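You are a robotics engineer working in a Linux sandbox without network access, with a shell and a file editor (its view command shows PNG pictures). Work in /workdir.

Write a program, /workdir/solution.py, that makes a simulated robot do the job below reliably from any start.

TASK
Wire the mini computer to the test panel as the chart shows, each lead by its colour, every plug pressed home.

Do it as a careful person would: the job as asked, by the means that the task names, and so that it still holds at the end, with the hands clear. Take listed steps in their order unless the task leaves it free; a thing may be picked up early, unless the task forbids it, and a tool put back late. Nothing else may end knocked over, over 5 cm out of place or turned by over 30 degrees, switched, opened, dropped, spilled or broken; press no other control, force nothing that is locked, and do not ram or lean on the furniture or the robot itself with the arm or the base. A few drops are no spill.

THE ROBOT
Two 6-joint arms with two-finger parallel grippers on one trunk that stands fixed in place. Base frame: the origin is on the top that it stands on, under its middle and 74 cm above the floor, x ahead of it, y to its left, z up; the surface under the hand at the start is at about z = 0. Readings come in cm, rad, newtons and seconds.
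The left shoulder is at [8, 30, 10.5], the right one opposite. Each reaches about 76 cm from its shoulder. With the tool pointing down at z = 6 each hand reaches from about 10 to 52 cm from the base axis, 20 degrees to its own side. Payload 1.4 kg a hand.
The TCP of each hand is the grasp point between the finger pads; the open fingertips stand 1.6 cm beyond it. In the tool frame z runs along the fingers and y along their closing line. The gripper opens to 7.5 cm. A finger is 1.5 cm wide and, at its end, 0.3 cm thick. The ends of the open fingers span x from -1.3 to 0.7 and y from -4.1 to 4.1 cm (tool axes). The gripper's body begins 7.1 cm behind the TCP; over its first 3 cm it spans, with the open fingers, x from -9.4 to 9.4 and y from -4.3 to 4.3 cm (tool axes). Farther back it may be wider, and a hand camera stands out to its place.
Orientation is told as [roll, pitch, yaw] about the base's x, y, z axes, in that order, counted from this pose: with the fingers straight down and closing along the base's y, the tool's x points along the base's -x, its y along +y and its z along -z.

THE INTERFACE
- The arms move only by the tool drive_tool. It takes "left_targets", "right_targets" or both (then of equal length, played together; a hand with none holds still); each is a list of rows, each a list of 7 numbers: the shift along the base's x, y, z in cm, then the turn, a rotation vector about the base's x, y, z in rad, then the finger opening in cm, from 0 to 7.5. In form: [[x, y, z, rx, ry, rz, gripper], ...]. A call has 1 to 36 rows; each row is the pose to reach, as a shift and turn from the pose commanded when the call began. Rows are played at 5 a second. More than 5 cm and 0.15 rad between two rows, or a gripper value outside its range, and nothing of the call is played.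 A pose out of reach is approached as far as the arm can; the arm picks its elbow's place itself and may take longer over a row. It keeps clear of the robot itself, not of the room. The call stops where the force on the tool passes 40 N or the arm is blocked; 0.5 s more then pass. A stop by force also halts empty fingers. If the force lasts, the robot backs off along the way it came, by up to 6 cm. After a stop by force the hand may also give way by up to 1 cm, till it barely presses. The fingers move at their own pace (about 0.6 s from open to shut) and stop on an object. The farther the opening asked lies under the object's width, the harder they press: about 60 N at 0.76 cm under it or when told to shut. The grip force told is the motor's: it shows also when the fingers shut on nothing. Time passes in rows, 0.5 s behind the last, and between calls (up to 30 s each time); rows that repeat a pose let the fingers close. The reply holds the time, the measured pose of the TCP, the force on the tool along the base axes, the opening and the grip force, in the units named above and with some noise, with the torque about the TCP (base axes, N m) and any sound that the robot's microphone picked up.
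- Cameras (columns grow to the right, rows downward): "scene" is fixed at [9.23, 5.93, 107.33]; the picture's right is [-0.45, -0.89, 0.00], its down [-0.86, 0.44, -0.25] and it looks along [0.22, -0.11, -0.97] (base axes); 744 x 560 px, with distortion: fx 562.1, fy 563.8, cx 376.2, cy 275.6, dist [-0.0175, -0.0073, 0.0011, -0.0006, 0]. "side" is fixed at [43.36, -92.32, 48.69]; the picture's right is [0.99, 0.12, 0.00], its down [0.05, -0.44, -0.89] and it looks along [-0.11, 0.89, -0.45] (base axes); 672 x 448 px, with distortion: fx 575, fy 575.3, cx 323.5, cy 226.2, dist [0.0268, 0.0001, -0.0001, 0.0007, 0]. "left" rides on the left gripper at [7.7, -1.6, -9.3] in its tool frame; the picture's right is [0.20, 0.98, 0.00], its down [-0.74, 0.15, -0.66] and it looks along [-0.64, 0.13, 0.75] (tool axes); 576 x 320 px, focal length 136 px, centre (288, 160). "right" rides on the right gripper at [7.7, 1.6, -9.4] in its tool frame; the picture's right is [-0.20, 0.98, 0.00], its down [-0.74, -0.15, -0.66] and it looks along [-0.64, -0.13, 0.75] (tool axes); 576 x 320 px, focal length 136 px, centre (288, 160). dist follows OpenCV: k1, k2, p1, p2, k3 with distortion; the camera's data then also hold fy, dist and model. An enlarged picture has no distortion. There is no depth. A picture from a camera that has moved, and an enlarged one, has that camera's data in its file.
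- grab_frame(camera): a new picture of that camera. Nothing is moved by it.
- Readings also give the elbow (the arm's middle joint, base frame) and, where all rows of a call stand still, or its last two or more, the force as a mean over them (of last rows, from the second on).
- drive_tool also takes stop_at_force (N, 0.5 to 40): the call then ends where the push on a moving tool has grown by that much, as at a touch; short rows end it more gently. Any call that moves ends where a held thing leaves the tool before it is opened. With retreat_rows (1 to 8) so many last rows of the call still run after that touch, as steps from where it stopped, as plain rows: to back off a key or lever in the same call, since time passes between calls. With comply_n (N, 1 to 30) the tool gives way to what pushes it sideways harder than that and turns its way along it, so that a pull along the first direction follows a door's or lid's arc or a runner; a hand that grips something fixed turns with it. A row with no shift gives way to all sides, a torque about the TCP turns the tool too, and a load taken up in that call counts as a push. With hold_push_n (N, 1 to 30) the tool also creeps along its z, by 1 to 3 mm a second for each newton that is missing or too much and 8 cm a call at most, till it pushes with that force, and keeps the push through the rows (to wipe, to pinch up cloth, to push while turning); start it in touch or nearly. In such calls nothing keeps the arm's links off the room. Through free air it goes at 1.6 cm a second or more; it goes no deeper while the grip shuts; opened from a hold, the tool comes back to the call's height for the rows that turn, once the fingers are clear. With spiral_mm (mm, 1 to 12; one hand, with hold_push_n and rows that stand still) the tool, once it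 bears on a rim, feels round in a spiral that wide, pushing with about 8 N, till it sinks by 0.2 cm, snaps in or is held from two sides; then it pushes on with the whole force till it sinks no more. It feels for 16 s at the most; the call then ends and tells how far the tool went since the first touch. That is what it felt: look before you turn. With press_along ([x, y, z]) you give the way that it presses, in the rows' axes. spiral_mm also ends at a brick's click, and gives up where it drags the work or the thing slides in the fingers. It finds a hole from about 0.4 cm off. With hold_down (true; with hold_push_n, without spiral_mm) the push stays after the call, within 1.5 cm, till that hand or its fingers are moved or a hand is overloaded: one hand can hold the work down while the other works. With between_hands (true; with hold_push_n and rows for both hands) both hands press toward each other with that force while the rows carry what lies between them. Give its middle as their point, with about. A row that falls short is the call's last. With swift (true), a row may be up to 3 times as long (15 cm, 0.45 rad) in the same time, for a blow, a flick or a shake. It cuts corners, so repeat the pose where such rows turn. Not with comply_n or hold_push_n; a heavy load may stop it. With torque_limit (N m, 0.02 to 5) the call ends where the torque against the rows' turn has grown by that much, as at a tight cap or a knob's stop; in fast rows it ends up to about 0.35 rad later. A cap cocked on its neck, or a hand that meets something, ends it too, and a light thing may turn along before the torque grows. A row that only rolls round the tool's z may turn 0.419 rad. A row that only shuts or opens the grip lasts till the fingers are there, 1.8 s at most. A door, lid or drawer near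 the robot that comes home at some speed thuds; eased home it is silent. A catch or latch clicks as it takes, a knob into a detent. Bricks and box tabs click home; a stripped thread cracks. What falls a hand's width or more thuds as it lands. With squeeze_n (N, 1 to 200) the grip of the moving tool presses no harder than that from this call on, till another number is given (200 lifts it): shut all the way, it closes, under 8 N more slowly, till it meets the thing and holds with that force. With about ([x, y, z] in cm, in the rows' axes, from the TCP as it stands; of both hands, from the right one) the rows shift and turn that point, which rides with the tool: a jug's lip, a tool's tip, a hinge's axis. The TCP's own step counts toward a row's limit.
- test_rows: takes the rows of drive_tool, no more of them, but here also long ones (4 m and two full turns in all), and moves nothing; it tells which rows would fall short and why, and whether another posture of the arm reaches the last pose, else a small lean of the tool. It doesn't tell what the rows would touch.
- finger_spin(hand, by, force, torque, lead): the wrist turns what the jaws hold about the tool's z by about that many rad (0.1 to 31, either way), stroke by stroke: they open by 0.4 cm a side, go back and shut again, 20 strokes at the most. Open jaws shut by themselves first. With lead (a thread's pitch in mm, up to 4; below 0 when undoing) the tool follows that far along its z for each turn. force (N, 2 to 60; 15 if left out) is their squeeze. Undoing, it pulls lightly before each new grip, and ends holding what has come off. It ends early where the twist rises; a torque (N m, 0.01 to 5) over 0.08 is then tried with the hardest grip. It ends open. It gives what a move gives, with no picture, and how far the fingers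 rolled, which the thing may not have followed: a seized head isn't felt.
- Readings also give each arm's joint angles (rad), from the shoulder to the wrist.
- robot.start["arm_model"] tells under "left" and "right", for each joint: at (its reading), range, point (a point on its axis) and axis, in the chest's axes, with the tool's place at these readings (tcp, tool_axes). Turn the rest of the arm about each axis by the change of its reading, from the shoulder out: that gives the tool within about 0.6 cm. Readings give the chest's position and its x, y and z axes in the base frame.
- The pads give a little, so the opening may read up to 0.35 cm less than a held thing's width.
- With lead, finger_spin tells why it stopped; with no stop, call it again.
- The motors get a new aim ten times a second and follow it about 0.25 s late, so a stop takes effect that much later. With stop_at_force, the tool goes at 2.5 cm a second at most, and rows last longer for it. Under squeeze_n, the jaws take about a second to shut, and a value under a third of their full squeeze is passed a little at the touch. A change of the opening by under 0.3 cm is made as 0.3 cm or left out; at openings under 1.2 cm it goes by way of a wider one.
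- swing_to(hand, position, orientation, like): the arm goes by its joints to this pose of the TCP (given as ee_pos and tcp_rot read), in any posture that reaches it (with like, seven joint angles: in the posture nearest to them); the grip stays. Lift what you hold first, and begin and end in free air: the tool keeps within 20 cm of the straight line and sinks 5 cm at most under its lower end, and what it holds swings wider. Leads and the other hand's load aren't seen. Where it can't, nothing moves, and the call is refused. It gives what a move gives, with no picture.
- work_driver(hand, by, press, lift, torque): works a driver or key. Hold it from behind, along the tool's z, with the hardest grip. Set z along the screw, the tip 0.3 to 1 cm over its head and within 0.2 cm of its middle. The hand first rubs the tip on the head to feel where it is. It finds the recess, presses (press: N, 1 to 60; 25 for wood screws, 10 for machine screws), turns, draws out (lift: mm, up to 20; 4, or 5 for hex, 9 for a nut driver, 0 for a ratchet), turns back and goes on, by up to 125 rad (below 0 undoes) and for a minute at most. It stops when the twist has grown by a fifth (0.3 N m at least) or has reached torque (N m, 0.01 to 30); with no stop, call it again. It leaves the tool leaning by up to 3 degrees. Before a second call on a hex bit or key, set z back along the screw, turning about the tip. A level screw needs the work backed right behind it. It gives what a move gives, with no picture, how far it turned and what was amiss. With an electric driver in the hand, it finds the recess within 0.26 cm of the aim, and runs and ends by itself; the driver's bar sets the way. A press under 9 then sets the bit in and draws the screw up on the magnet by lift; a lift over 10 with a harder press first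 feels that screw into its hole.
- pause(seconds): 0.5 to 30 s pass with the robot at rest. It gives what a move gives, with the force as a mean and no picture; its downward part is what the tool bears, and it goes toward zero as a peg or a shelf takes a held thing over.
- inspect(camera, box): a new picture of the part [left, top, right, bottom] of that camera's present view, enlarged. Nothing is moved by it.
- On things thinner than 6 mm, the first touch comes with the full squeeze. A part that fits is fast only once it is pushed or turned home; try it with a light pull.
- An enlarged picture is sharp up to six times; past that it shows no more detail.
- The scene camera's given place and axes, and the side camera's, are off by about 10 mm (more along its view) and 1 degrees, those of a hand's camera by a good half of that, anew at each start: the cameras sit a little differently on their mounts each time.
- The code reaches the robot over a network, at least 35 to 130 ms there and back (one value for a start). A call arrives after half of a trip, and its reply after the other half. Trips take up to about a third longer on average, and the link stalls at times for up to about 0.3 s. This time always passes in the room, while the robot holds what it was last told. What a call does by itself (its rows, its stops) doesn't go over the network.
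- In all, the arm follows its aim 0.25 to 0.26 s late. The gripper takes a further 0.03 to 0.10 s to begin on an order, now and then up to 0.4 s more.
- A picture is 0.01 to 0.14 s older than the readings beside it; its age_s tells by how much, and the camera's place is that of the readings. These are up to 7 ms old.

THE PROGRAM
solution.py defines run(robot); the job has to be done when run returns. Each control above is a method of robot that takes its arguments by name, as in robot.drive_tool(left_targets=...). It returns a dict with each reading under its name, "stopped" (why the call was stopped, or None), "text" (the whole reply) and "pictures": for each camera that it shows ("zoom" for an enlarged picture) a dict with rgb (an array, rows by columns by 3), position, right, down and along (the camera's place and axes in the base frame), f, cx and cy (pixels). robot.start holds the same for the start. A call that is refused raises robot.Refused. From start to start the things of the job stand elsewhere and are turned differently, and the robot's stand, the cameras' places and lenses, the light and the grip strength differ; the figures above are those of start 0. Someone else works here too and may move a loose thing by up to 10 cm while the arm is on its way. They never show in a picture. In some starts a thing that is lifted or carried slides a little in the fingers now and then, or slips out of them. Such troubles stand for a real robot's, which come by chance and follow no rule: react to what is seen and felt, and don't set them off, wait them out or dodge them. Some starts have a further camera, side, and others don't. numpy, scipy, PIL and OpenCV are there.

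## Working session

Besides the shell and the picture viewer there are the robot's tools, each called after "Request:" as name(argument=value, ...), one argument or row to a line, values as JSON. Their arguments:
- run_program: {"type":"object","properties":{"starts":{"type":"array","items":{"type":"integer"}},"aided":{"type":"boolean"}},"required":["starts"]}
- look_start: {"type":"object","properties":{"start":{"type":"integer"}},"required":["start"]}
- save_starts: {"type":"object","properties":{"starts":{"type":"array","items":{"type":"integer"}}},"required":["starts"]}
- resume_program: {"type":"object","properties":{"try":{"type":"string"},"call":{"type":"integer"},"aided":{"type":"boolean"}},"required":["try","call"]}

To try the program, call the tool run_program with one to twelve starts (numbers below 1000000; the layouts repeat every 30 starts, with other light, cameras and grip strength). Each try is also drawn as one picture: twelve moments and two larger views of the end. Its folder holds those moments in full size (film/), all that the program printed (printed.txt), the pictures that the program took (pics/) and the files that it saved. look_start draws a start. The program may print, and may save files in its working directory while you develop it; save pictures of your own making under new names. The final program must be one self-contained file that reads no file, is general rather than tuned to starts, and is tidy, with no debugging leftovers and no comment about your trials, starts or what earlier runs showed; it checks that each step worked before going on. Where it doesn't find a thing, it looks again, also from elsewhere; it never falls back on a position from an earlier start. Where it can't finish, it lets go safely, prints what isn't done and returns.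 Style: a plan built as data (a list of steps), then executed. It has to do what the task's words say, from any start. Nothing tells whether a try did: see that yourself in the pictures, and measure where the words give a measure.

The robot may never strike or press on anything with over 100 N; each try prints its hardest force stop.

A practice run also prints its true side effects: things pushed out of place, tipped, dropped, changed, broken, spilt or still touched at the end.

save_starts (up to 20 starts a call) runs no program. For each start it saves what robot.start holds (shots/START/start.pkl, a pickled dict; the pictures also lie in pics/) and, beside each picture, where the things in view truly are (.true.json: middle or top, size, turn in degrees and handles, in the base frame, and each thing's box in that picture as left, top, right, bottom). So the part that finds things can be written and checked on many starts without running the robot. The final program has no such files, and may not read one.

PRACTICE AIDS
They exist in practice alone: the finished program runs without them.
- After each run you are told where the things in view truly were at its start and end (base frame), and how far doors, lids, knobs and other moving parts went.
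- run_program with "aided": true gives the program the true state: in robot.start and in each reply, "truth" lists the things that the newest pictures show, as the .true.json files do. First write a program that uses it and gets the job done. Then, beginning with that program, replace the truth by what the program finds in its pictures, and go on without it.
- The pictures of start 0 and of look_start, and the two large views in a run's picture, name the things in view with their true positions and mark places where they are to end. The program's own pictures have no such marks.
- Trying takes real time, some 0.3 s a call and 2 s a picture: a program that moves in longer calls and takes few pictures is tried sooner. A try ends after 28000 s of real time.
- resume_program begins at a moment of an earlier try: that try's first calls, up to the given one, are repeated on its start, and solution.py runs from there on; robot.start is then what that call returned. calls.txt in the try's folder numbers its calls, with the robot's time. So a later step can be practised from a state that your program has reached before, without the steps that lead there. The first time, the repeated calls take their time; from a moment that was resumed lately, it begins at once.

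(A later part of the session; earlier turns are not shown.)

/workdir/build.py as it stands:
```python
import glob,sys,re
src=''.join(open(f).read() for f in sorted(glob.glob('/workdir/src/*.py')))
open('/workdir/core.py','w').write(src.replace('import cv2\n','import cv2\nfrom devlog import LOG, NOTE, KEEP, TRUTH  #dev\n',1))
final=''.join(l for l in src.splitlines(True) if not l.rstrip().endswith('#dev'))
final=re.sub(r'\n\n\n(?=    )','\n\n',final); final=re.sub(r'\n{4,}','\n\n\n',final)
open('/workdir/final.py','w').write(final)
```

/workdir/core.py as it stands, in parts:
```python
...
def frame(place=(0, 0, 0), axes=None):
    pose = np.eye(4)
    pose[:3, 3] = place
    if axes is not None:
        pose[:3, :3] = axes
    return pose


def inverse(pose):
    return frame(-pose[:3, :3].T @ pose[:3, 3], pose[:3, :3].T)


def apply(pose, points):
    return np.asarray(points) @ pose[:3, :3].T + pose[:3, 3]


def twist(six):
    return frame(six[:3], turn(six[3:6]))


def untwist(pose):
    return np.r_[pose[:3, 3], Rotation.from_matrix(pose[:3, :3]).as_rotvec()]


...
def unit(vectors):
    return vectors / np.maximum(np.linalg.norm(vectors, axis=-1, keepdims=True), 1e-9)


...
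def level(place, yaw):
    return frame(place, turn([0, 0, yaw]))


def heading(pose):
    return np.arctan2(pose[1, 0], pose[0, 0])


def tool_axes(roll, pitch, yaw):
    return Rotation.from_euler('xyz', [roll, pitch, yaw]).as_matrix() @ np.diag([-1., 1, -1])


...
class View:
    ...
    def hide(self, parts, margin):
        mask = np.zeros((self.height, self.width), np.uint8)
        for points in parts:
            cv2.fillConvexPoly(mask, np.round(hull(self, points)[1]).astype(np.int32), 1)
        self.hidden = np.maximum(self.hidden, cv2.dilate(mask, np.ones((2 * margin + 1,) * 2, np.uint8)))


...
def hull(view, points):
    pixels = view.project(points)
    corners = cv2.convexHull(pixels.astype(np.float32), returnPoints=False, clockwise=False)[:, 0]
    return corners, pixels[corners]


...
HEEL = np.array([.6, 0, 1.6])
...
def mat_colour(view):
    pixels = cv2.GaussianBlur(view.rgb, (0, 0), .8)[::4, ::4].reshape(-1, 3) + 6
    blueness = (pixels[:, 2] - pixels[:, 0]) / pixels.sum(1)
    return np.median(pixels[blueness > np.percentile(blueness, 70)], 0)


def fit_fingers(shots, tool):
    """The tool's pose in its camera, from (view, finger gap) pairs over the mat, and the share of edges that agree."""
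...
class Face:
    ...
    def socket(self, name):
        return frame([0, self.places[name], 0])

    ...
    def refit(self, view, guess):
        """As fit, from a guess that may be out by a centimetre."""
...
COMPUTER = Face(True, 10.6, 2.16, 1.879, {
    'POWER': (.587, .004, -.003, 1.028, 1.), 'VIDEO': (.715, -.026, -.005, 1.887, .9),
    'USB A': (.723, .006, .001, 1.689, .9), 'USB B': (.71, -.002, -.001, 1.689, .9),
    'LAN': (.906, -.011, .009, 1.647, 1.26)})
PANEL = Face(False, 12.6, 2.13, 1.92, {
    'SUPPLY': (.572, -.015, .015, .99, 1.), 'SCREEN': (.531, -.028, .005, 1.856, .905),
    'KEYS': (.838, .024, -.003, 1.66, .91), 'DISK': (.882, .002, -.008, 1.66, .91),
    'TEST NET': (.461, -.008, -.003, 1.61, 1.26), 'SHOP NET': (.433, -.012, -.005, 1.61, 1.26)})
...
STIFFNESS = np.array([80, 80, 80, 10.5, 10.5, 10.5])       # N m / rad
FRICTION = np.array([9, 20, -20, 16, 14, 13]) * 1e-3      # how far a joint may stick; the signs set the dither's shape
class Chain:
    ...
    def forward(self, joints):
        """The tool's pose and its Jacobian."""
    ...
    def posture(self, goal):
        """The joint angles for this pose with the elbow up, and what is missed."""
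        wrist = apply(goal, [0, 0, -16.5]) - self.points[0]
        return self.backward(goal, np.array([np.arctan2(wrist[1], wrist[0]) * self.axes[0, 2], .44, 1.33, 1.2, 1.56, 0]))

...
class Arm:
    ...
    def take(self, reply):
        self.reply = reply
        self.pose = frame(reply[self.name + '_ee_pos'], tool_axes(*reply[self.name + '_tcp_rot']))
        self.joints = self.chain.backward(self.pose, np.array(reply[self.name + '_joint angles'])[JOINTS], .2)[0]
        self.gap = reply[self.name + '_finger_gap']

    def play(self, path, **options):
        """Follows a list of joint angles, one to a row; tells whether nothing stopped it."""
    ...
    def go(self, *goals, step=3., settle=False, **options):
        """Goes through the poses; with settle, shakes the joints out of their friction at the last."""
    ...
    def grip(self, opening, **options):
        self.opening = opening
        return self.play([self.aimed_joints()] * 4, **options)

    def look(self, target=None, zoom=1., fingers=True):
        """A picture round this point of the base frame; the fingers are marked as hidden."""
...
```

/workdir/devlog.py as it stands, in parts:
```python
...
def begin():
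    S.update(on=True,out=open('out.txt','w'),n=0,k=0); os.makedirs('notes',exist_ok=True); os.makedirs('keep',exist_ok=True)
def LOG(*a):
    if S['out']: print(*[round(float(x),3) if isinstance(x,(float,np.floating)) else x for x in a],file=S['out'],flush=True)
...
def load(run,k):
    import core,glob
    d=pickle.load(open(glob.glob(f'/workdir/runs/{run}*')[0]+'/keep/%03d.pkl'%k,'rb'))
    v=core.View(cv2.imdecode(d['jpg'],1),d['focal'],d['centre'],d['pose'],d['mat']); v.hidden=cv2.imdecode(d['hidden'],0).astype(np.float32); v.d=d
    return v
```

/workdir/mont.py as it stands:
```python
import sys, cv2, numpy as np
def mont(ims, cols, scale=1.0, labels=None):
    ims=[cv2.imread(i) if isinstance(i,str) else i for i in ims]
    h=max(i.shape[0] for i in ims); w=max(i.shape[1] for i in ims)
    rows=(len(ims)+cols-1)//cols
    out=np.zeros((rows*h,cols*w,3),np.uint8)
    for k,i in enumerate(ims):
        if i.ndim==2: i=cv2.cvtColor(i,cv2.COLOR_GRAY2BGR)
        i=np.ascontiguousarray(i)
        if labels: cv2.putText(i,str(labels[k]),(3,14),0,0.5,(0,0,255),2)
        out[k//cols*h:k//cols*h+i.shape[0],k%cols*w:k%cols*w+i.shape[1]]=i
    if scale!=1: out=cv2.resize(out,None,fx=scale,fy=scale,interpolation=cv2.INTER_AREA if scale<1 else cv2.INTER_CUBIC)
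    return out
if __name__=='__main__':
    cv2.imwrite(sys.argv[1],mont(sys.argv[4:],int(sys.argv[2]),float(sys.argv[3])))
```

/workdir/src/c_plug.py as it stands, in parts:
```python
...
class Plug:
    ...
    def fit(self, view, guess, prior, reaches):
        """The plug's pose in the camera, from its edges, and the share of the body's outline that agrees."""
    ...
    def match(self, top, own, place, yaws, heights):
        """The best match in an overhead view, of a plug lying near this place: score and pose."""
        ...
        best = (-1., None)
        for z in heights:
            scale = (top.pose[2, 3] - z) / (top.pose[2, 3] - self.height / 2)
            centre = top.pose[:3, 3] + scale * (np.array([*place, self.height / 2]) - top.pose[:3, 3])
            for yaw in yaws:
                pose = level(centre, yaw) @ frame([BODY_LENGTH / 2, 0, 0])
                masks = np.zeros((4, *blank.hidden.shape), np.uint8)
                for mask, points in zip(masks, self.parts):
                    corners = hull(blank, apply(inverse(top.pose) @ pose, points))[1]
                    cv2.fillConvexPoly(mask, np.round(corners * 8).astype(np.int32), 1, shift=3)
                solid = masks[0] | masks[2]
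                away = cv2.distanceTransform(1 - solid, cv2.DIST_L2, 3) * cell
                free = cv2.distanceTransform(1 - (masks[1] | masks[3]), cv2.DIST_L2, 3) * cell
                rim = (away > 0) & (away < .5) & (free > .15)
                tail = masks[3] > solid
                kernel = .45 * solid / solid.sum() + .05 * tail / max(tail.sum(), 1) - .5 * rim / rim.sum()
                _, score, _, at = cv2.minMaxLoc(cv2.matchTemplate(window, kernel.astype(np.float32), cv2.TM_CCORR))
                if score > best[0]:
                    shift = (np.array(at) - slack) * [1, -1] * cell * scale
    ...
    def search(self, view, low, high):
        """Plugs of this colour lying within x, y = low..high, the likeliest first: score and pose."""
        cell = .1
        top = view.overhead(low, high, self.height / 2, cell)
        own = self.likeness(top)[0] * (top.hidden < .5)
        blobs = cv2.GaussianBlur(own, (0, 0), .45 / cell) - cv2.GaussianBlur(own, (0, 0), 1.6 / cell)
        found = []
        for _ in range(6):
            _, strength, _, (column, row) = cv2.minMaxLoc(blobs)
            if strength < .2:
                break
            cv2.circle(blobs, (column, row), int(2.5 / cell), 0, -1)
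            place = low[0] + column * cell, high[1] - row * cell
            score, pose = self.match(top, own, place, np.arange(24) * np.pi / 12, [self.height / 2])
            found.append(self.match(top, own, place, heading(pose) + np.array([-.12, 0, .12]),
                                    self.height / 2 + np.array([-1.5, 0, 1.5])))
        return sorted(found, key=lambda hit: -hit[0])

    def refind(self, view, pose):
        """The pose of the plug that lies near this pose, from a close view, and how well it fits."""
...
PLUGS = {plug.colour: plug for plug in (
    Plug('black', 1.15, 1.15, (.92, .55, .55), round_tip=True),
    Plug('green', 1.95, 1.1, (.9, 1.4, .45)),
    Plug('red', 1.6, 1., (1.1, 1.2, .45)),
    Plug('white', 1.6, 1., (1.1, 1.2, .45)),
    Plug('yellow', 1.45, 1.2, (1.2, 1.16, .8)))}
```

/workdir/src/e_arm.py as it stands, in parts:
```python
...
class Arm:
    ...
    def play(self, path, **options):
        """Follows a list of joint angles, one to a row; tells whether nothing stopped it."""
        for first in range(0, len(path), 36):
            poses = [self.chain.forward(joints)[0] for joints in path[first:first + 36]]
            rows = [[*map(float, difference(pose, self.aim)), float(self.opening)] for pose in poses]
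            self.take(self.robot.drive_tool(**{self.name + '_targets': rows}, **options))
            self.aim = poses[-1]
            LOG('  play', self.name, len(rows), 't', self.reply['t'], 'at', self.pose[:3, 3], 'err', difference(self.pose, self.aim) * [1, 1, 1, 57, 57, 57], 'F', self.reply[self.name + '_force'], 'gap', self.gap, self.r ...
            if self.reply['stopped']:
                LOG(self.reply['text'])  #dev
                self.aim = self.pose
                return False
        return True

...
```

View /workdir/v/a.png

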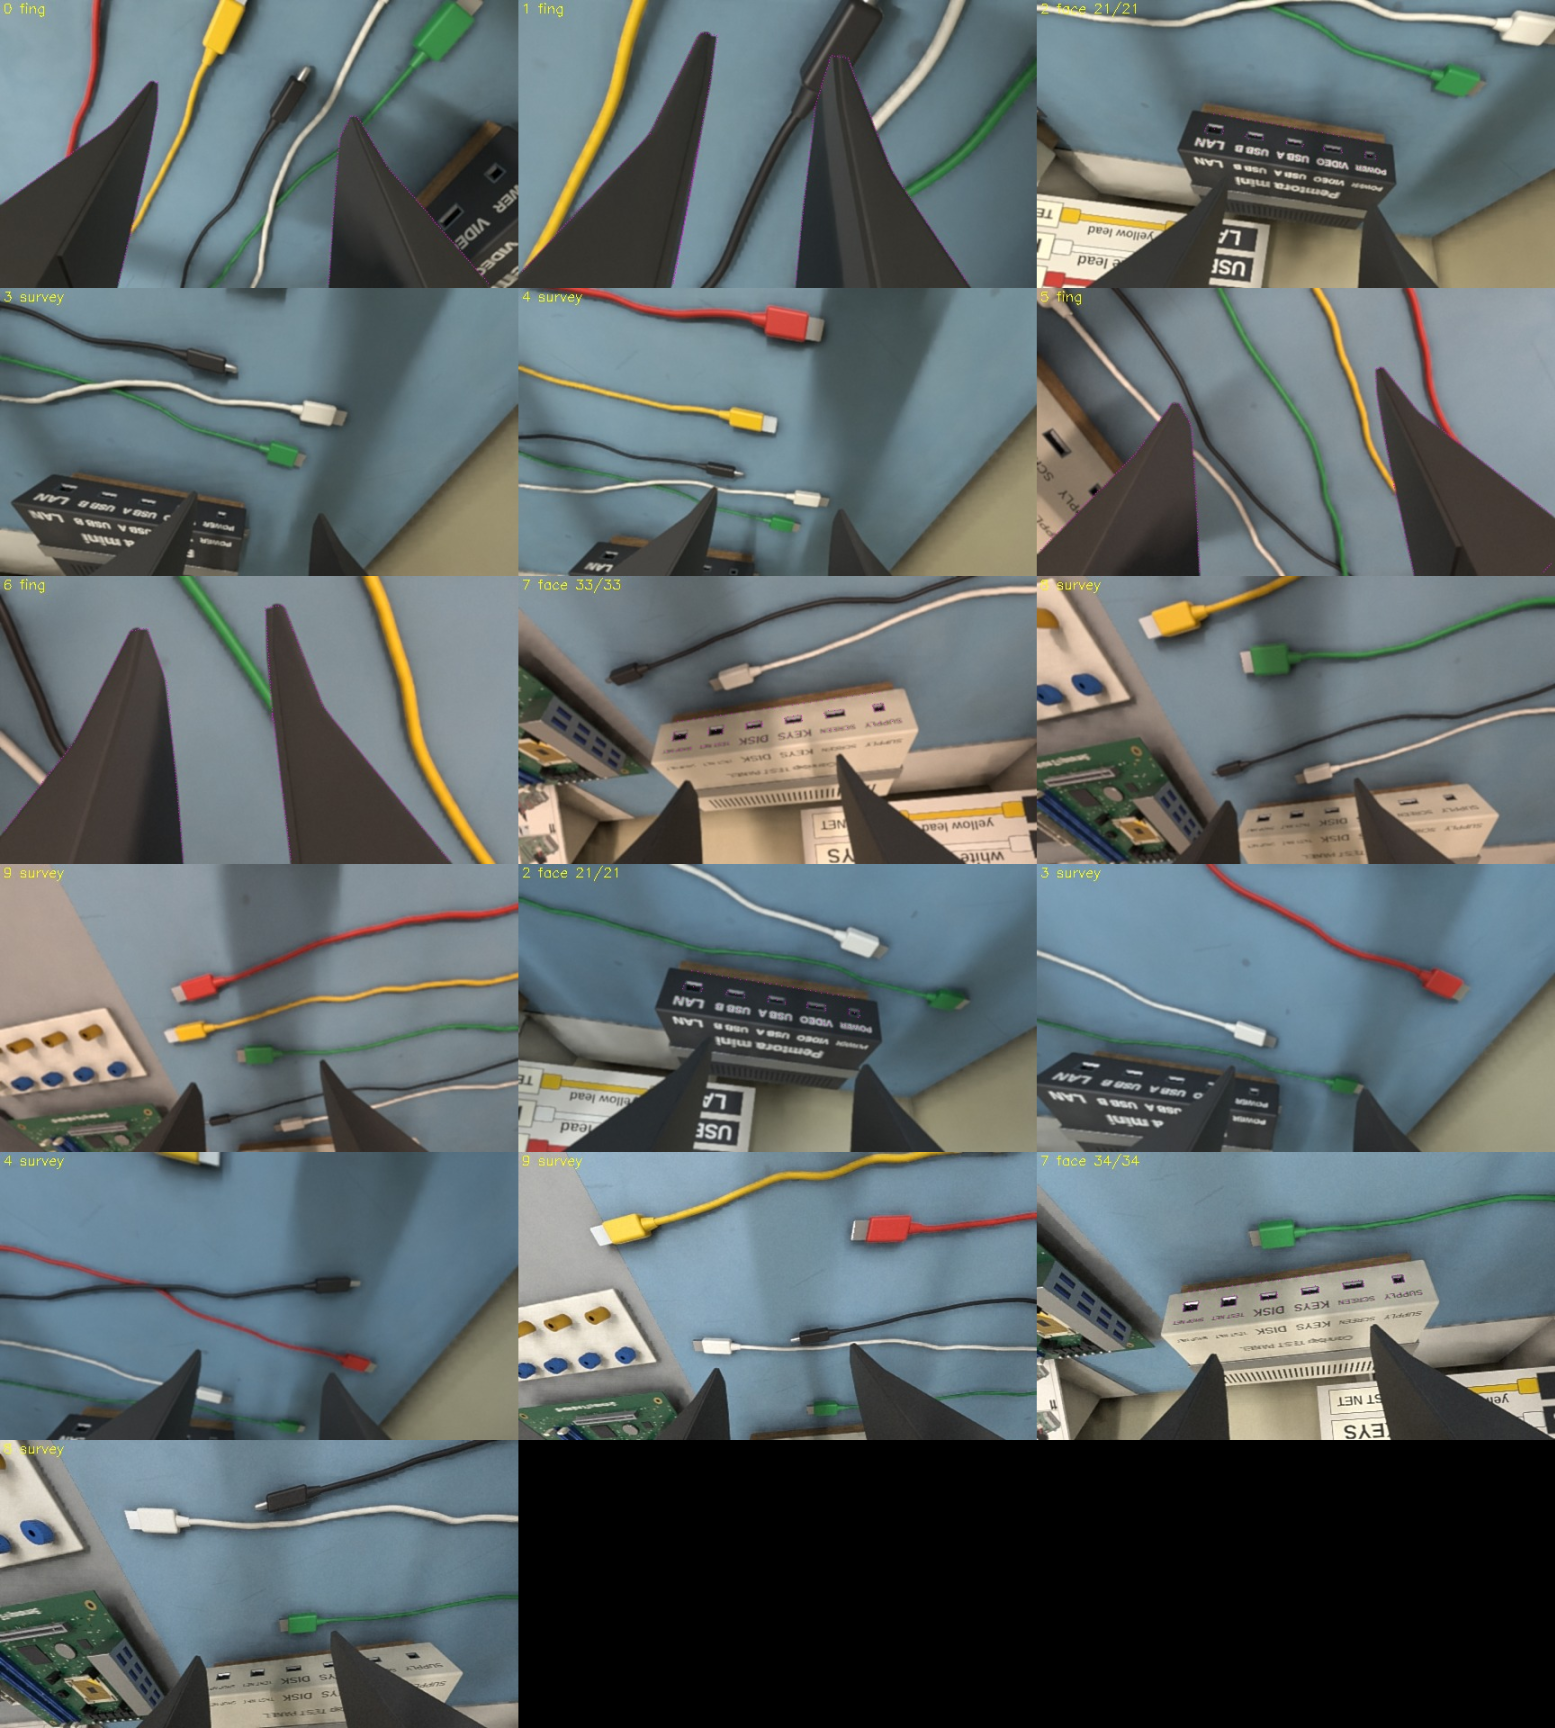

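```bash
cd /workdir; cat > src/f_hand.py <<'EOF'


# ---------------------------------------------------------------- one hand's skills

LEAN = .46          # the fingers lean forward by this much, so that they clear the case when the plug is home
HEEL_BACK = 2.6     # the fingertips' rear corner lies this far behind the front of the plug's body


class Setback(Exception):
    """A step that didn't work out."""


def raised(pose, height):
    return frame([0, 0, height]) @ pose


def grasp_on(plug, lean=LEAN, skew=0., back=HEEL_BACK):
    """The tool's pose in the plug's frame."""
    axes = tool_axes(0, -lean, 0)
    return level([-back + .8, 0, .05 - plug.height / 2], skew) @ frame([-.8, 0, 0] - axes @ HEEL, axes)


class Hand(Arm):
    """An arm with the device on its side."""

    def __init__(self, robot, name, face):
        super().__init__(robot, name)
        self.face, self.face_pose, self.held = face, None, None

    def calibrate(self):
        side = self.side
        self.go(frame([30, side * 30, 13], tool_axes(0, 0, 0)), frame([24, side * 22, 11], tool_axes(0, .29, -side * 1.3)))
        shots = []
        for opening, zoom in ((7.5, 2.7), (2., 6.)):
            self.grip(opening)
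            view = self.look(apply(self.pose, [0, 0, -.3]), zoom, fingers=False)
            self.mat = view.mat = mat_colour(view) if self.mat is None else self.mat
            shots.append((view, self.gap))
        self.in_camera, share = fit_fingers(shots, self.in_camera)
        LOG('fingers', share, self.mat)  #dev

    def find_face(self):
        y = 16 if self.side > 0 else -29
        self.opening = 7.5
        self.go(frame([33, y, 18], tool_axes(0, -.45, 0)))
        guess = frame([41, y, 4.3])
        view = self.look(guess[:3, 3], 2.)
        score, pose = self.face.search(view, inverse(view.pose) @ guess)
        pose, count = self.face.fit(view, pose)
        self.face_pose = view.pose @ pose
        LOG('face', score, count, untwist(self.face_pose))  #dev

    def find_plug(self, plug):
        y = 26 if self.side > 0 else -34
        for x in (23, 33):
            self.opening = 7.5
            self.go(frame([x, y, 13], tool_axes(0, 0, 0)))
            view = self.look([x - 1, y, 0], 1.7)
            hits = plug.search(view, [6, y - 24], [48, y + 24])
            if hits and hits[0][0] > .62:
                return hits[0][1]

    def pick(self, plug, pose):
        grasp = grasp_on(plug)
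        self.opening = plug.width + 2
        self.go(raised(pose @ grasp, 9), raised(pose @ grasp, 4.5))
        view = self.look(apply(pose, [-1.5, 0, 0]), 3.)
        pose, score, share = plug.refind(view, pose)
        LOG('hover', score, share, untwist(pose))  #dev
        self.go(raised(pose @ grasp, 1.8), settle=True)
        view = self.look(apply(pose, [-1.5, 0, 0]), 5.)
        pose, score, share = plug.refind(view, pose)
        LOG('low', score, share, untwist(pose))  #dev
        self.go(pose @ grasp, step=.5)
        self.grip(0.)
        LOG('grip', self.gap, self.reply[self.name + '_gripper_force'])  #dev
        self.held = inverse(grasp)
        self.go(raised(pose @ grasp, 6), step=2)

    def measure_held(self, plug):
        view = self.look(apply(self.pose @ self.held, [-1.5, 0, 0]), 6.)
        pose, share = plug.fit(view, self.in_camera @ self.held, [.6, .3, .6, .03, .12, .03], (20, 14, 8, 5, 3, 2, 2))
        self.held = inverse(self.in_camera) @ pose
        LOG('held', share, untwist(inverse(self.held) @ inverse(grasp_on(plug))) * [1, 1, 1, 57, 57, 57])  #dev

    def sight(self, plug, socket):
        goal = self.face_pose @ self.face.socket(socket)
        view = self.look(apply(goal, [0, 0, .8]), 2.6)
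        view.hide([apply(self.in_camera @ self.held, points) for points in plug.parts], 2)
        pose, count = self.face.refit(view, inverse(view.pose) @ self.face_pose)
        self.face_pose = view.pose @ pose
        offset = inverse(self.face_pose @ self.face.socket(socket)) @ self.pose @ self.held @ frame([plug.tip_length, 0, 0])
        LOG('sight', count, 'tip', untwist(offset) * [1, 1, 1, 57, 57, 57], 'face', untwist(self.face_pose))  #dev
        return offset

    def at_socket(self, plug, socket, depth):
        return self.face_pose @ self.face.socket(socket) @ frame([depth - plug.tip_length, 0, 0]) @ inverse(self.held)
EOF
python3 - <<'EOF'
import re
s=open('/workdir/src/c_plug.py').read()
s=s.replace("""            found.append(self.match(top, own, place, heading(pose) + np.array([-.12, 0, .12]),
                                    self.height / 2 + np.array([-1.5, 0, 1.5])))""","""            found.append(self.match(top, own, place, heading(pose) + np.array([-.12, 0, .12]), [self.height / 2]))""")
s=s.replace("""                    corners = hull(blank, apply(inverse(top.pose) @ pose, points))[1]
""","""                    corners = hull(blank, apply(inverse(top.pose) @ pose, points))[1]
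                    corners -= .5 * unit(corners - corners.mean(0))
""")
open('/workdir/src/c_plug.py','w').write(s)
EOF
python3 build.py; cat > solution.py <<'EOF'
import sys; sys.path.insert(0,'/workdir')
import devlog,time,pickle
from core import *
def run(robot):
    devlog.begin()
    for name,face,c,sock in(('left',COMPUTER,'white','USB B'),('right',PANEL,'green','SCREEN')):
        a=Hand(robot,name,face); a.calibrate(); a.find_face(); p=PLUGS[c]
        pose=a.find_plug(p); LOG('found',untwist(pose)); a.pick(p,pose); a.measure_held(p)
        a.go(raised(a.at_socket(p,sock,-6),2)); a.measure_held(p)
        a.go(a.at_socket(p,sock,-1.5),settle=True)
        for i in range(3):
            a.measure_held(p); a.sight(p,sock); a.go(a.at_socket(p,sock,-1.),settle=True)
        a.sight(p,sock)
        r=a.robot; a.robot=None; a.reply=None; pickle.dump(a,open(name+'.pkl','wb'))
EOF
```

```text
(no output)
```

Request:
run_program(
  starts=[0],
)

```text
start 0: the program ran to its end; ended at 97 s after 60 calls; force stops 0; side effects: bench green lead b is still touched; bench white lead a is still touched; picture: runs/012_start0/film.png
truly, at the start (base frame, cm): black test lead middle [31.4, -11.6, 0.3]; black lead plug middle [27.5, 20.1, 0.6], turned 0.0 degrees; black lead plug middle [35.6, -43.4, 0.6], turned -173.0 degrees; green test lead middle [29.7, -3.6, 0.3]; green lead plug middle [33.8, 28.4, 0.6], turned -5.0 degrees; green lead plug middle [26.5, -35.6, 0.6], turned 174.0 degrees; red test lead middle [16.7, -7.5, 0.2]; red lead plug middle [14.5, 24.8, 0.5], turned 4.0 degrees; red lead plug middle [19.0, -39.9, 0.5], turned -176.0 degrees; white test lead middle [33.6, -1.3, 0.3]; white lead plug middle [29.3, 30.7, 0.5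], turned 3.0 degrees; white lead plug middle [37.9, -33.3, 0.5], turned -172.0 degrees; yellow test lead middle [22.2, -9.9, 0.3]; yellow lead plug middle [21.7, 22.6, 0.6], turned 1.0 degrees; yellow lead plug middle [22.7, -42.4, 0.6], turned -179.0 degrees; spacer middle [20.8, -52.3, 1.7], turned -90.0 degrees
truly, at the end (base frame, cm): black test lead middle [31.4, -11.6, 0.3]; black lead plug middle [27.5, 20.1, 0.6], turned 0.0 degrees; black lead plug middle [35.6, -43.4, 0.6], turned -173.0 degrees; green test lead middle [28.6, -2.3, 1.3]; green lead plug middle [33.8, 28.2, 0.6], turned -6.0 degrees; green lead plug middle [36.0, -23.7, 4.9], turned -91.0 degrees; red test lead middle [16.7, -7.5, 0.2]; red lead plug middle [14.5, 24.8, 0.5], turned 4.0 degrees; red lead plug middle [19.0, -39.9, 0.5], turned -176.0 degrees; white test lead middle [30.8, -5.1, 1.1]; white lead plug middle [36.9, 11.1, 4.3], turned -90.0 degrees; white lead plug middle [37.9, -33.2, 0.5], turned -179.0 degrees; yellow test lead middle [22.2, -9.9, 0.3]; yellow lead plug middle [21.7, 22.6, 0.6], turned 1.0 degrees; yellow lead plug middle [22.7, -42.4, 0.6], turned -179.0 degrees; thumb nut middle [25.2, -52.3, 1.6], turned 180.0 degrees
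```

```bash
cd /workdir; cat runs/012_start0/out.txt | cut -c1-200 | grep -v note; python3 mont.py v/a.png 3 0.9 runs/012_start0/notes/0{01,02,03,04,05,06,13,14,15,16,17,18}.jpg
```

```text
  play left 17 t 4.0 at [24.21 21.68 11.05] err [ 0.21 -0.32  0.05 -1.21 -0.52  1.26] F [0.8, 0.2, 1.6] gap 7.51 
  play left 4 t 5.3 at [24.23 21.7  11.06] err [ 0.23 -0.3   0.06 -1.21 -0.52  1.15] F [1.3, 0.1, 1.1] gap 7.51 
  play left 4 t 7.2 at [24.24 21.72 11.06] err [ 0.24 -0.28  0.06 -1.07 -0.59  1.  ] F [1.8, 0.5, 1.2] gap 2.0 
fingers 0.824 [116.26 141.21 151.5 ]
  play left 14 t 10.8 at [32.29 15.99 16.97] err [-0.71 -0.01 -1.03  1.24  2.54 -1.56] F [-0.6, -0.3, -1.2] gap 7.51 
face 0.79 21 [40.82 15.84  4.28  0.02 -0.01  0.01]
  play left 7 t 15.1 at [23.54 25.94 13.05] err [ 0.54 -0.06  0.05  0.63 -0.68  0.4 ] F [3.0, -1.4, 0.8] gap 7.51 
found [28.9  32.65  0.5   0.    0.    1.57]
  play left 17 t 19.5 at [28.72 29.51  6.62] err [-0.18 -0.37  0.37 -0.97  0.01 -0.79] F [0.5, -0.8, 0.9] gap 3.59 
hover 0.868 0.937 [29.11 32.54  0.6   0.02  0.01  1.63]
  play left 15 t 23.3 at [29.12 29.66  3.52] err [-0.17 -0.1  -0.11 -0.08  0.2  -0.31] F [-0.7, 0.7, -0.3] gap 3.59 
low 0.773 0.797 [29.14 32.4   0.55  0.04  0.    1.62]
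  play left 5 t 25.1 at [29.51 29.55  2.2 ] err [ 0.2  -0.05  0.46 -0.84 -0.43 -0.04] F [-0.2, 1.0, 1.8] gap 3.59 
  play left 4 t 26.7 at [29.52 29.57  2.19] err [ 0.21 -0.03  0.45 -0.73 -0.43  0.02] F [0.5, 0.0, 2.4] gap 1.44 
grip 1.44 60.3
  play left 5 t 28.2 at [29.02 29.6   7.04] err [-0.29 -0.   -0.7  -0.39  1.36  0.02] F [-0.3, -0.2, -1.3] gap 1.44 
held 0.528 [-0.86 -0.12  0.77  0.09  0.28  1.29]
  play left 15 t 31.9 at [29.68 12.3   7.79] err [-0.45  0.83 -0.36  1.27  0.59  1.26] F [-1.3, 1.8, -2.5] gap 1.44 
held 0.976 [-0.02 -0.01  0.42 -0.9   0.84 -0.59]
  play left 17 t 36.1 at [35.29 12.    5.64] err [-0.19  0.22 -0.23  0.49  0.37  0.03] F [0.1, 0.3, 0.0] gap 1.44 
held 0.915 [ 0.03  0.    0.4  -0.71  0.58 -0.5 ]
sight 12 tip [-1.71  0.68 -0.39  0.39  0.89  0.06] face [40.79 15.37  4.42  0.02 -0.01  0.01]
  play left 15 t 40.0 at [35.83 11.43  5.71] err [-0.15  0.09 -0.26  0.38  0.49 -0.09] F [0.5, 0.4, 0.4] gap 1.44 
held 0.881 [-0.11 -0.01  0.44 -0.53  2.01 -0.23]
sight 12 tip [-1.    0.14 -0.3   0.1  -0.98 -0.37] face [40.76 15.33  4.42  0.02 -0.01  0.01]
  play left 15 t 43.9 at [35.83 11.32  5.84] err [-0.02  0.06 -0.24  0.37  0.11 -0.1 ] F [-0.8, 0.5, 0.3] gap 1.44 
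held 0.869 [-0.11 -0.    0.44 -0.61  2.04 -0.23]
sight 12 tip [-1.04  0.03 -0.27  0.47  0.06 -0.06] face [40.78 15.35  4.44  0.02 -0.01  0.01]
  play left 15 t 47.8 at [35.75 11.39  5.85] err [-0.12  0.1  -0.25  0.47  0.29 -0.06] F [0.8, -0.7, 0.7] gap 1.44 
sight 12 tip [-1.15  0.06 -0.25  0.44  0.31 -0.17] face [40.79 15.4   4.43  0.02 -0.01  0.01]
  play right 22 t 53.0 at [ 24.19 -21.61  10.81] err [ 0.19  0.39 -0.19  0.66 -0.19 -1.25] F [2.1, 1.9, 0.5] gap 7.51 
  play right 4 t 54.3 at [ 24.21 -21.63  10.81] err [ 0.21  0.37 -0.19  0.66 -0.19 -1.2 ] F [1.7, 1.7, 1.1] gap 7.51 
  play right 4 t 56.1 at [ 24.23 -21.66  10.81] err [ 0.23  0.34 -0.19  0.63 -0.07 -0.83] F [2.2, 1.4, 0.6] gap 2.0 
fingers 0.862 [124.11 137.35 143.69]
  play right 14 t 59.8 at [ 32.45 -29.09  17.08] err [-0.55 -0.09 -0.92 -0.85  2.39  0.53] F [-0.1, 0.1, -1.1] gap 7.47 
face 0.866 31 [ 40.84 -29.34   4.73   0.05  -0.02  -0.01]
  play right 6 t 63.7 at [ 23.44 -34.07  13.4 ] err [ 0.44 -0.07  0.4  -0.8  -1.76 -0.41] F [-0.7, 0.7, 1.2] gap 7.47 
found [ 26.48 -36.53   0.55  -0.    -0.    -1.71]
  play right 18 t 68.2 at [ 26.81 -33.68   6.55] err [-0.06  0.11  0.3   0.87  0.03 -0.04] F [0.4, -1.4, 1.1] gap 3.96 
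hover 0.753 0.782 [ 26.22 -36.98   0.03   0.     0.04  -1.7 ]
  play right 16 t 72.4 at [ 26.53 -34.22   2.99] err [-0.08  0.05 -0.1   0.05  0.32 -0.08] F [-0.1, 0.8, -0.2] gap 3.96 
low 0.724 0.73 [ 26.27 -36.9    0.31   0.05   0.03  -1.7 ]
  play right 4 t 74.0 at [ 26.7  -34.3    1.75] err [ 0.09 -0.08  0.09 -0.58  0.61 -0.35] F [2.9, 1.1, 1.3] gap 3.96 
  play right 4 t 75.5 at [ 26.71 -34.31   1.72] err [ 0.1  -0.09  0.06 -0.36  0.58  0.05] F [4.2, -0.2, -0.4] gap 1.89 
grip 1.89 59.6
  play right 5 t 77.1 at [ 26.36 -34.32   7.03] err [-0.25 -0.1  -0.63 -0.33  0.79 -0.04] F [0.7, 0.6, -1.8] gap 1.89 
held 0.838 [ 0.06 -0.05  0.02 -0.56 -0.93 -0.08]
  play right 16 t 81.0 at [ 31.28 -23.61   7.89] err [ 0.06 -0.24 -0.06 -0.38  1.08 -1.24] F [3.8, 0.1, 0.6] gap 1.89 
held 0.924 [-0.17  0.02  0.11 -1.02  0.01  0.38]
  play right 16 t 85.0 at [ 35.36 -23.34   6.02] err [-0.14  0.01 -0.17 -0.13  0.49 -0.23] F [1.3, 0.7, -1.1] gap 1.89 
held 0.84 [ 0.1  -0.05  0.    0.18 -0.81  0.39]
sight 15 tip [-1.64  0.51  0.24 -1.42  0.97 -0.56] face [ 40.6  -29.77   4.34   0.05  -0.02  -0.  ]
  play right 15 t 88.8 at [ 35.8  -23.93   5.48] err [-0.19 -0.03 -0.22 -0.15  0.52 -0.17] F [1.0, -0.4, 0.0] gap 1.89 
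held 0.742 [-1.03  0.27  0.57 -1.11  6.4  -0.62]
sight 12 tip [-0.02 -0.29 -0.66  1.11 -6.79  0.73] face [ 40.61 -29.82   4.41   0.05  -0.02   0.  ]
  play right 16 t 92.9 at [ 34.96 -23.58   6.48] err [-0.06  0.02 -0.21 -0.16  0.16  0.03] F [-0.3, 0.3, -1.1] gap 1.89 
held 0.761 [-1.02  0.26  0.54 -1.34  5.47 -0.13]
sight 16 tip [-1.05 -0.1  -0.11  0.06  1.47 -0.26] face [ 40.55 -29.71   4.31   0.05  -0.02  -0.  ]
  play right 15 t 96.8 at [ 34.82 -23.5    6.28] err [-0.13 -0.   -0.19 -0.11  0.4  -0.08] F [-2.3, -0.3, -1.3] gap 1.89 
sight 16 tip [-1.17  0.04 -0.22 -0.17  0.17 -0.03] face [ 40.56 -29.78   4.29   0.05  -0.02  -0.  ]
```

View /workdir/v/a.png

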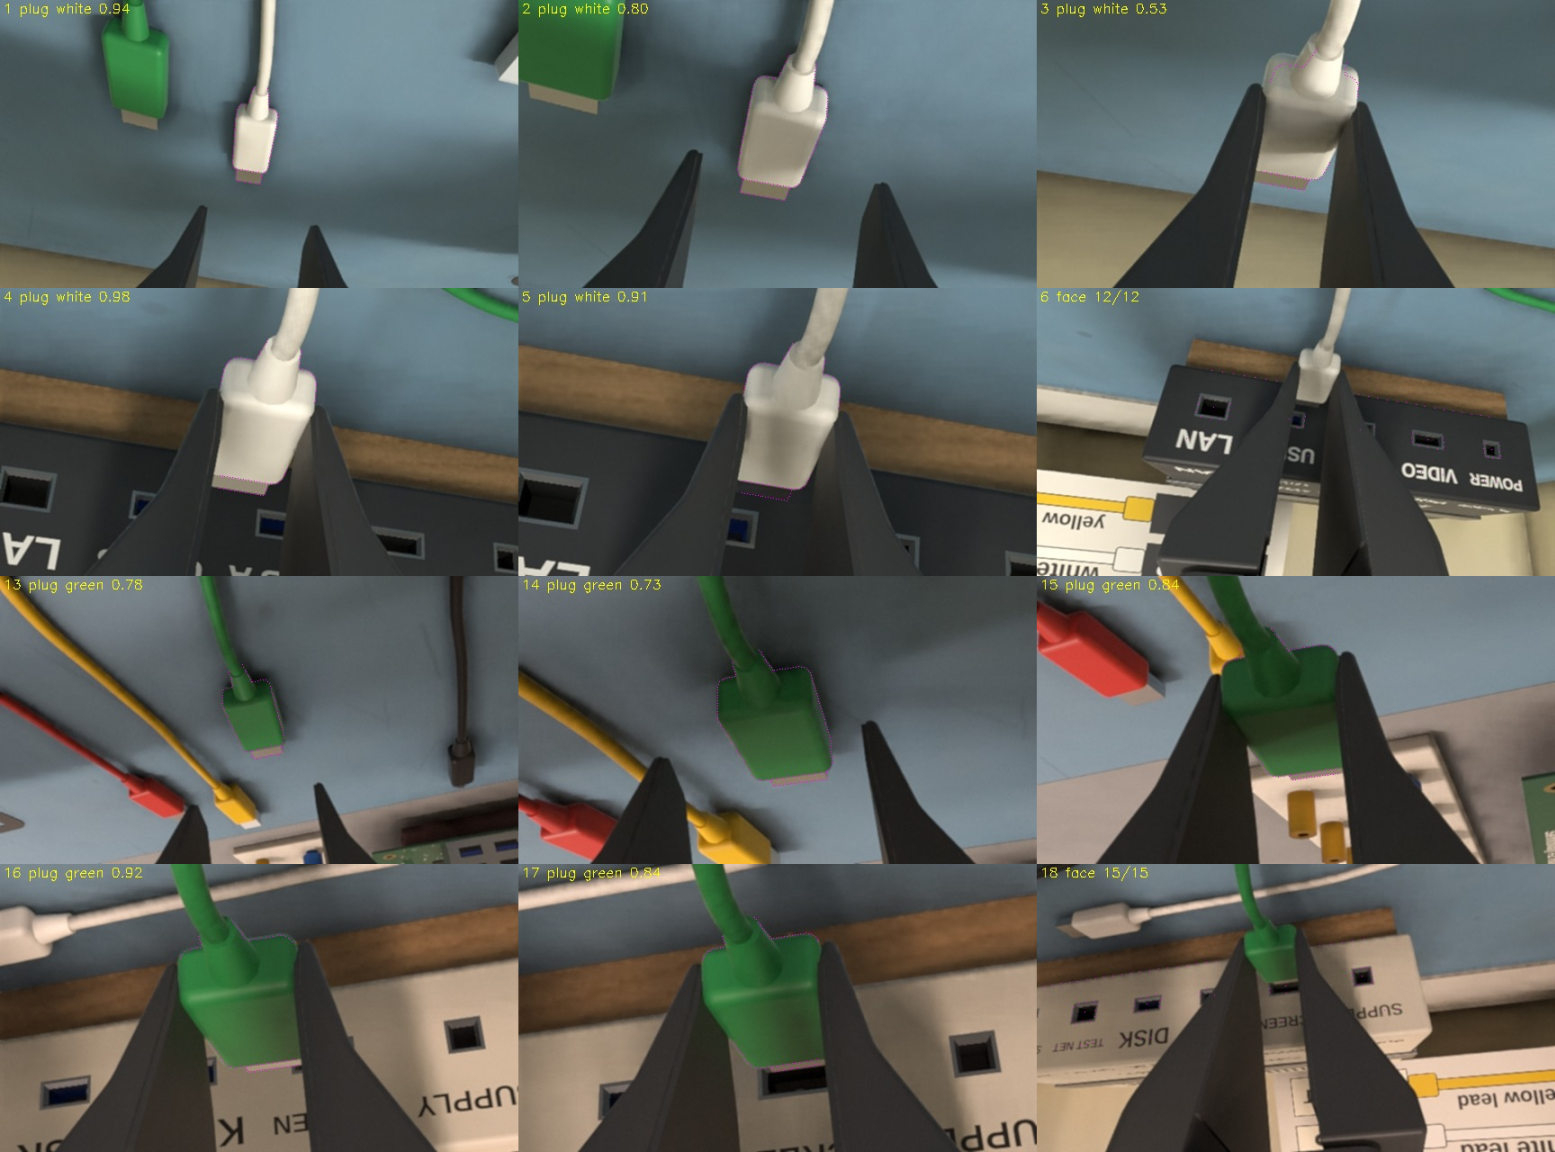

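```bash
cd /workdir; cat > solution.py <<'EOF'
import sys; sys.path.insert(0,'/workdir')
import devlog,time,pickle
from core import *
def push(a,goal,force,axis_point,dither=0.,n=6,prev=0.):
    q=a.chain.posture(goal)[0]; J=a.chain.forward(q)[1]; d=a.face_pose[:3,0]
    W=np.r_[d,np.cross(axis_point-goal[:3,3],d)]; dq=(J[:3].T@W[:3]+J[3:].T@W[3:])/100/STIFFNESS
    a.play([q+dq*(prev+(force-prev)*min(1,(k+1)/(n-2)))+FRICTION*dither*(-1)**k*(k<n-1) for k in range(n)])
def run(robot):
    devlog.begin()
    for name,c,sock in(('left','white','USB B'),):
        a=pickle.load(open(f'/workdir/runs/012_start0/{name}.pkl','rb')); a.robot=robot; a.take(robot.start); p=PLUGS[c]
        a.sight(p,sock)
        up=frame([0,0,.22])
        P=(a.face_pose@a.face.socket(sock))[:3,3]
        prev=0
        for depth,F,di in((-.4,0,1.3),(.3,0,1.3),(1.1,0,1.3),(1.1,4,1.),(1.1,10,0),(1.1,20,0),(1.1,30,0),(1.1,0,0)):
            push(a,up@a.at_socket(p,sock,depth),F,P,di,9,prev); prev=F; LOG(depth,F,a.reply['text'][-200:].replace('\n',' | ') if 'ound' in a.reply['text'] or 'click' in a.reply['text'] else ''); a.sight(p,sock)
            r=robot.grab_frame(camera='side'); LOG([(t['centre'],t['yaw'],t['tilt']) for t in r['truth'] if 'white lead plug' in t['name'] and t['centre'][1]>0], [k for k in a.reply if 'left' not in k and 'right' not in k])
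        a.grip(2.6); a.sight(p,sock)
EOF
```

```text
(no output)
```

Request:
resume_program(
  try="012_start0",
  call=60,
  aided=true,
)

```text
start 0: the program crashed; ended at 114 s after 20 calls; force stops 0; side effects: bench green lead b is still touched; bench white lead a is still touched; picture: runs/013_start0/film.png
truly, at the start (base frame, cm): black test lead middle [31.4, -11.6, 0.3]; black lead plug middle [27.5, 20.1, 0.6], turned 0.0 degrees; black lead plug middle [35.6, -43.4, 0.6], turned -173.0 degrees; green test lead middle [29.7, -3.6, 0.3]; green lead plug middle [33.8, 28.4, 0.6], turned -5.0 degrees; green lead plug middle [26.5, -35.6, 0.6], turned 174.0 degrees; red test lead middle [16.7, -7.5, 0.2]; red lead plug middle [14.5, 24.8, 0.5], turned 4.0 degrees; red lead plug middle [19.0, -39.9, 0.5], turned -176.0 degrees; white test lead middle [33.6, -1.3, 0.3]; white lead plug middle [29.3, 30.7, 0.5], turned 3.0 degrees; white lead plug middle [37.9, -33.3, 0.5], turned -172.0 degrees; yellow test lead middle [22.2, -9.9, 0.3]; yellow lead plug middle [21.7, 22.6, 0.6], turned 1.0 degrees; yellow lead plug middle [22.7, -42.4, 0.6], turned -179.0 degrees; spacer middle [20.8, -52.3, 1.7], turned -90.0 degrees
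truly, at the end (base frame, cm): black test lead middle [31.4, -11.6, 0.3]; black lead plug middle [27.5, 20.1, 0.6], turned 0.0 degrees; black lead plug middle [35.6, -43.4, 0.6], turned -173.0 degrees; green test lead middle [28.6, -2.3, 1.3]; green lead plug middle [33.8, 28.2, 0.6], turned -6.0 degrees; green lead plug middle [36.1, -23.7, 5.0], turned -90.0 degrees; red test lead middle [16.7, -7.5, 0.2]; red lead plug middle [14.5, 24.8, 0.5], turned 4.0 degrees; red lead plug middle [19.0, -39.9, 0.5], turned -176.0 degrees; white test lead middle [31.3, -5.0, 1.2]; white lead plug middle [39.0, 11.0, 4.6], turned -90.0 degrees; white lead plug middle [37.9, -33.2, 0.5], turned -180.0 degrees; yellow test lead middle [22.2, -9.9, 0.3]; yellow lead plug middle [21.7, 22.6, 0.6], turned 1.0 degrees; yellow lead plug middle [22.7, -42.4, 0.6], turned -179.0 degrees; thumb nut middle [25.2, -52.3, 1.6], turned 180.0 degrees
Traceback (most recent call last):
  File "solution.py", line 17, in run
    push(a,up@a.at_socket(p,sock,depth),F,P,di,9,prev); prev=F; LOG(depth,F,a.reply['text'][-200:].replace('\n',' | ') if 'ound' in a.reply['text'] or 'click' in a.reply['text'] else ''); a.sight(p,sock)
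    ~~~~^^^^^^^^^^^^^^^^^^^^^^^^^^^^^^^^^^^^^^^^^^^^^^
  File "solution.py", line 7, in push
    a.play([q+dq*(prev+(force-prev)*min(1,(k+1)/(n-2)))+FRICTION*dither*(-1)**k*(k<n-1) for k in range(n)])
    ~~~~~~^^^^^^^^^^^^^^^^^^^^^^^^^^^^^^^^^^^^^^^^^^^^^^^^^^^^^^^^^^^^^^^^^^^^^^^^^^^^^^^^^^^^^^^^^^^^^^^^^
  File "/workdir/core.py", line 652, in play
    self.take(self.robot.drive_tool(**{self.name + '_targets': rows}, **options))
              ~~~~~~~~~~~~~~~~~~~~~^^^^^^^^^^^^^^^^^^^^^^^^^^^^^^^^^^^^^^^^^^^^^
Refused: row 1 steps farther than a row can; nothing moved
```

```bash
cd /workdir; R=$(ls -d runs/* | tail -1); cat $R/out.txt | cut -c1-260 | grep -v note; python3 mont.py v/a.png 3 0.8 $R/notes/00{0,2,3,5,7,9}.jpg
```

```text
sight 12 tip [-1.11  0.1  -0.2   0.4   0.23 -0.08] face [40.77 15.37  4.46  0.02 -0.01  0.01]
  play left 9 t 99.4 at [36.21 11.45  6.14] err [-0.25  0.14 -0.2   0.29  0.18 -0.12] F [-0.4, -0.1, -0.2] gap 1.44 
-0.4 0 
sight 13 tip [-0.69  0.12  0.04  0.36  0.03 -0.2 ] face [40.8  15.4   4.43  0.02 -0.01  0.01]
[([37.3, 11.1, 4.6], -90.0, 90)] ['stopped', 'text', 't', 'chest position', 'chest axes', 'truth', 'pictures']
  play left 9 t 102.0 at [36.86 11.42  6.22] err [-0.34  0.08 -0.11  0.31  0.38 -0.22] F [0.1, -0.3, 0.0] gap 1.44 
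0.3 0 
sight 12 tip [-0.04  0.07  0.07  0.16  0.41 -0.26] face [40.79 15.4   4.45  0.02 -0.01  0.01]
[([37.9, 11.1, 4.6], -90.0, 90)] ['stopped', 'text', 't', 'chest position', 'chest axes', 'truth', 'pictures']
  play left 9 t 104.9 at [37.07 11.41  6.27] err [-0.92  0.06 -0.08  0.42  1.44 -0.65] F [-3.6, 0.8, 1.9] gap 1.44 
1.1 0 
sight 13 tip [ 0.1   0.01  0.04  0.43  1.4  -0.76] face [40.82 15.44  4.47  0.02 -0.01  0.01]
[([38.1, 11.0, 4.6], -91.0, 89)] ['stopped', 'text', 't', 'chest position', 'chest axes', 'truth', 'pictures']
  play left 9 t 107.5 at [37.26 11.4   6.29] err [-3.22  0.42 -1.17  1.61  6.96 -2.01] F [-6.8, 0.7, 0.0] gap 1.44 
1.1 4 
sight 13 tip [ 0.2   0.03  0.04  0.35  1.45 -0.69] face [40.91 15.41  4.48  0.02 -0.02  0.02]
[([38.2, 11.1, 4.7], -91.0, 89)] ['stopped', 'text', 't', 'chest position', 'chest axes', 'truth', 'pictures']
  play left 9 t 110.1 at [37.63 11.38  6.3 ] err [-6.47  0.83 -3.3   3.57 15.26 -4.14] F [-8.9, -1.2, -1.8] gap 1.44 
1.1 10 
sight 12 tip [ 0.46  0.04  0.04  0.14  1.04 -0.5 ] face [41.02 15.4   4.52  0.02 -0.02  0.02]
[([38.4, 11.1, 4.6], -91.0, 89)] ['stopped', 'text', 't', 'chest position', 'chest axes', 'truth', 'pictures']
  play left 9 t 113.3 at [37.97 11.38  6.2 ] err [-11.5    0.9   -8.03   7.04  28.87  -9.4 ] F [0.4, 0.1, -2.4] gap 1.44 stopped in row 9 (left hand): the arm was blocked; the commanded pose is now the measured one
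t: 113.3
left_ee_pos: [37.97, 11.38, 6.2]
left_tcp_rot: [0.005, -0.435, 0.009]
left_force: [0.4, 0.1, -2.4]
left_mean force: [-19.32, 0.29, -2.23]
left_torque: [0.05, 0.08, -0.02]
left_finger_gap: 1.44
left_gripper_force: 60.0
left_joint angles: [0.574, 0.206, 0.0, 1.855, 0.712, 1.808, 0.539]
left_elbow: [12.18, 26.01, 36.3]
right_ee_pos: [34.92, -23.5, 6.38]
right_tcp_rot: [0.023, -0.382, -0.014]
right_force: [1.5, 0.7, 0.5]
right_mean force: [-0.84, -0.2, -0.63]
right_torque: [-0.01, -0.01, 0.01]
right_finger_gap: 1.89
right_gripper_force: 59.8
right_joint angles: [0.225, -0.059, 0.0, 2.133, 0.691, 1.637, 0.223]
right_elbow: [6.39, -29.89, 36.91]
left joints allow a turn about the tool's z of: [2.793, -1.396]
chest position: [0.02, 0.01, 10.51]
chest axes: [[1.0, 0.0, 0.0], [0.0, 1.0, 0.0], [0.0, 0.0, 1.0]]
heard: snap
stops so far: 1
stopped in row 9 (left hand): the arm was blocked; the commanded pose is now the measured one
1.1 20 
sight 11 tip [ 1.03  0.04  0.04 -0.15  0.18  0.02] face [40.84 15.39  4.47  0.02 -0.01  0.01]
[([39.0, 11.0, 4.6], -90.0, 90)] ['stopped', 'text', 't', 'chest position', 'chest axes', 'heard', 'stops so far', 'truth', 'pictures'][ WARN:0@0.015] global loadsave.cpp:275 findDecoder imread_('runs/013_start0/notes/007.jpg'): can't open/read file: check file path/integrity
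[ WARN:0@0.015] global loadsave.cpp:275 findDecoder imread_('runs/013_start0/notes/009.jpg'): can't open/read file: check file path/integrity
Traceback (most recent call last):
  File "/workdir/mont.py", line 15, in <module>
    cv2.imwrite(sys.argv[1],mont(sys.argv[4:],int(sys.argv[2]),float(sys.argv[3])))
                            ~~~~^^^^^^^^^^^^^^^^^^^^^^^^^^^^^^^^^^^^^^^^^^^^^^^^^^
  File "/workdir/mont.py", line 4, in mont
    h=max(i.shape[0] for i in ims); w=max(i.shape[1] for i in ims)
  File "/workdir/mont.py", line 4, in <genexpr>
    h=max(i.shape[0] for i in ims); w=max(i.shape[1] for i in ims)
          ^^^^^^^
AttributeError: 'NoneType' object has no attribute 'shape'
```

```bash
cd /workdir; cat > solution.py <<'EOF'
import sys; sys.path.insert(0,'/workdir')
import devlog,time,pickle
from core import *
def push(a,goal,force,axis_point,dither=0.,n=6,prev=0.,hold=2):
    q=a.chain.posture(goal)[0]; J=a.chain.forward(q)[1]; d=a.face_pose[:3,0]
    W=np.r_[d,np.cross(axis_point-goal[:3,3],d)]; dq=(J[:3].T@W[:3]+J[3:].T@W[3:])/100/STIFFNESS
    ok=a.play([q+dq*(prev+(force-prev)*min(1,(k+1)/(n-hold)))+FRICTION*dither*(-1)**k*(k<n-1) for k in range(n)])
    LOG('push',force,a.reply.get(a.name+'_mean force'),a.reply.get('heard')); return ok
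def run(robot):
    devlog.begin()
    for name,c,sock in(('left','white','USB B'),):
        a=pickle.load(open(f'/workdir/runs/012_start0/{name}.pkl','rb')); a.robot=robot; a.take(robot.start); p=PLUGS[c]; a.aim=a.pose
        a.sight(p,sock); P=(a.face_pose@a.face.socket(sock))[:3,3]; G=a.pose
        for F,n,hold in((15,10,3),(30,20,2),(40,30,2),(30,12,3)):
            ok=push(a,G,F,P,0,n,0,hold); a.sight(p,sock)
            if ok: push(a,G,0,P,0,n,F)
    for name,c,sock in(('right','green','SCREEN'),):
        a=pickle.load(open(f'/workdir/runs/012_start0/{name}.pkl','rb')); a.robot=robot; a.take(robot.start); p=PLUGS[c]
        a.held=inverse(twist(np.array([-.05,0,.06,0,0,0]))@grasp_on(p)); a.sight(p,sock)
        up=frame([0,0,.2]); P=(a.face_pose@a.face.socket(sock))[:3,3]; prev=0
        for depth,F,di in((-.8,0,2),(-.4,0,1.3),(.3,0,1.3),(.9,0,1.3),(.9,6,1.),(.9,12,0),(.9,17,0),(.9,22,0),(.9,0,0)):
            ok=push(a,up@a.at_socket(p,sock,depth),F,P,di,9,prev); prev=F*ok; a.sight(p,sock)
            if not ok: break
        a.grip(3.); a.sight(p,sock)
EOF
sed -i "s/LOG(self.reply\['text'\])  #dev/pass  #dev/" src/e_arm.py; python3 build.py
```

```text
(no output)
```

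Request:
resume_program(
  try="013_start0",
  call=80,
)

```text
refused: call: 1 to 79 in that try
```

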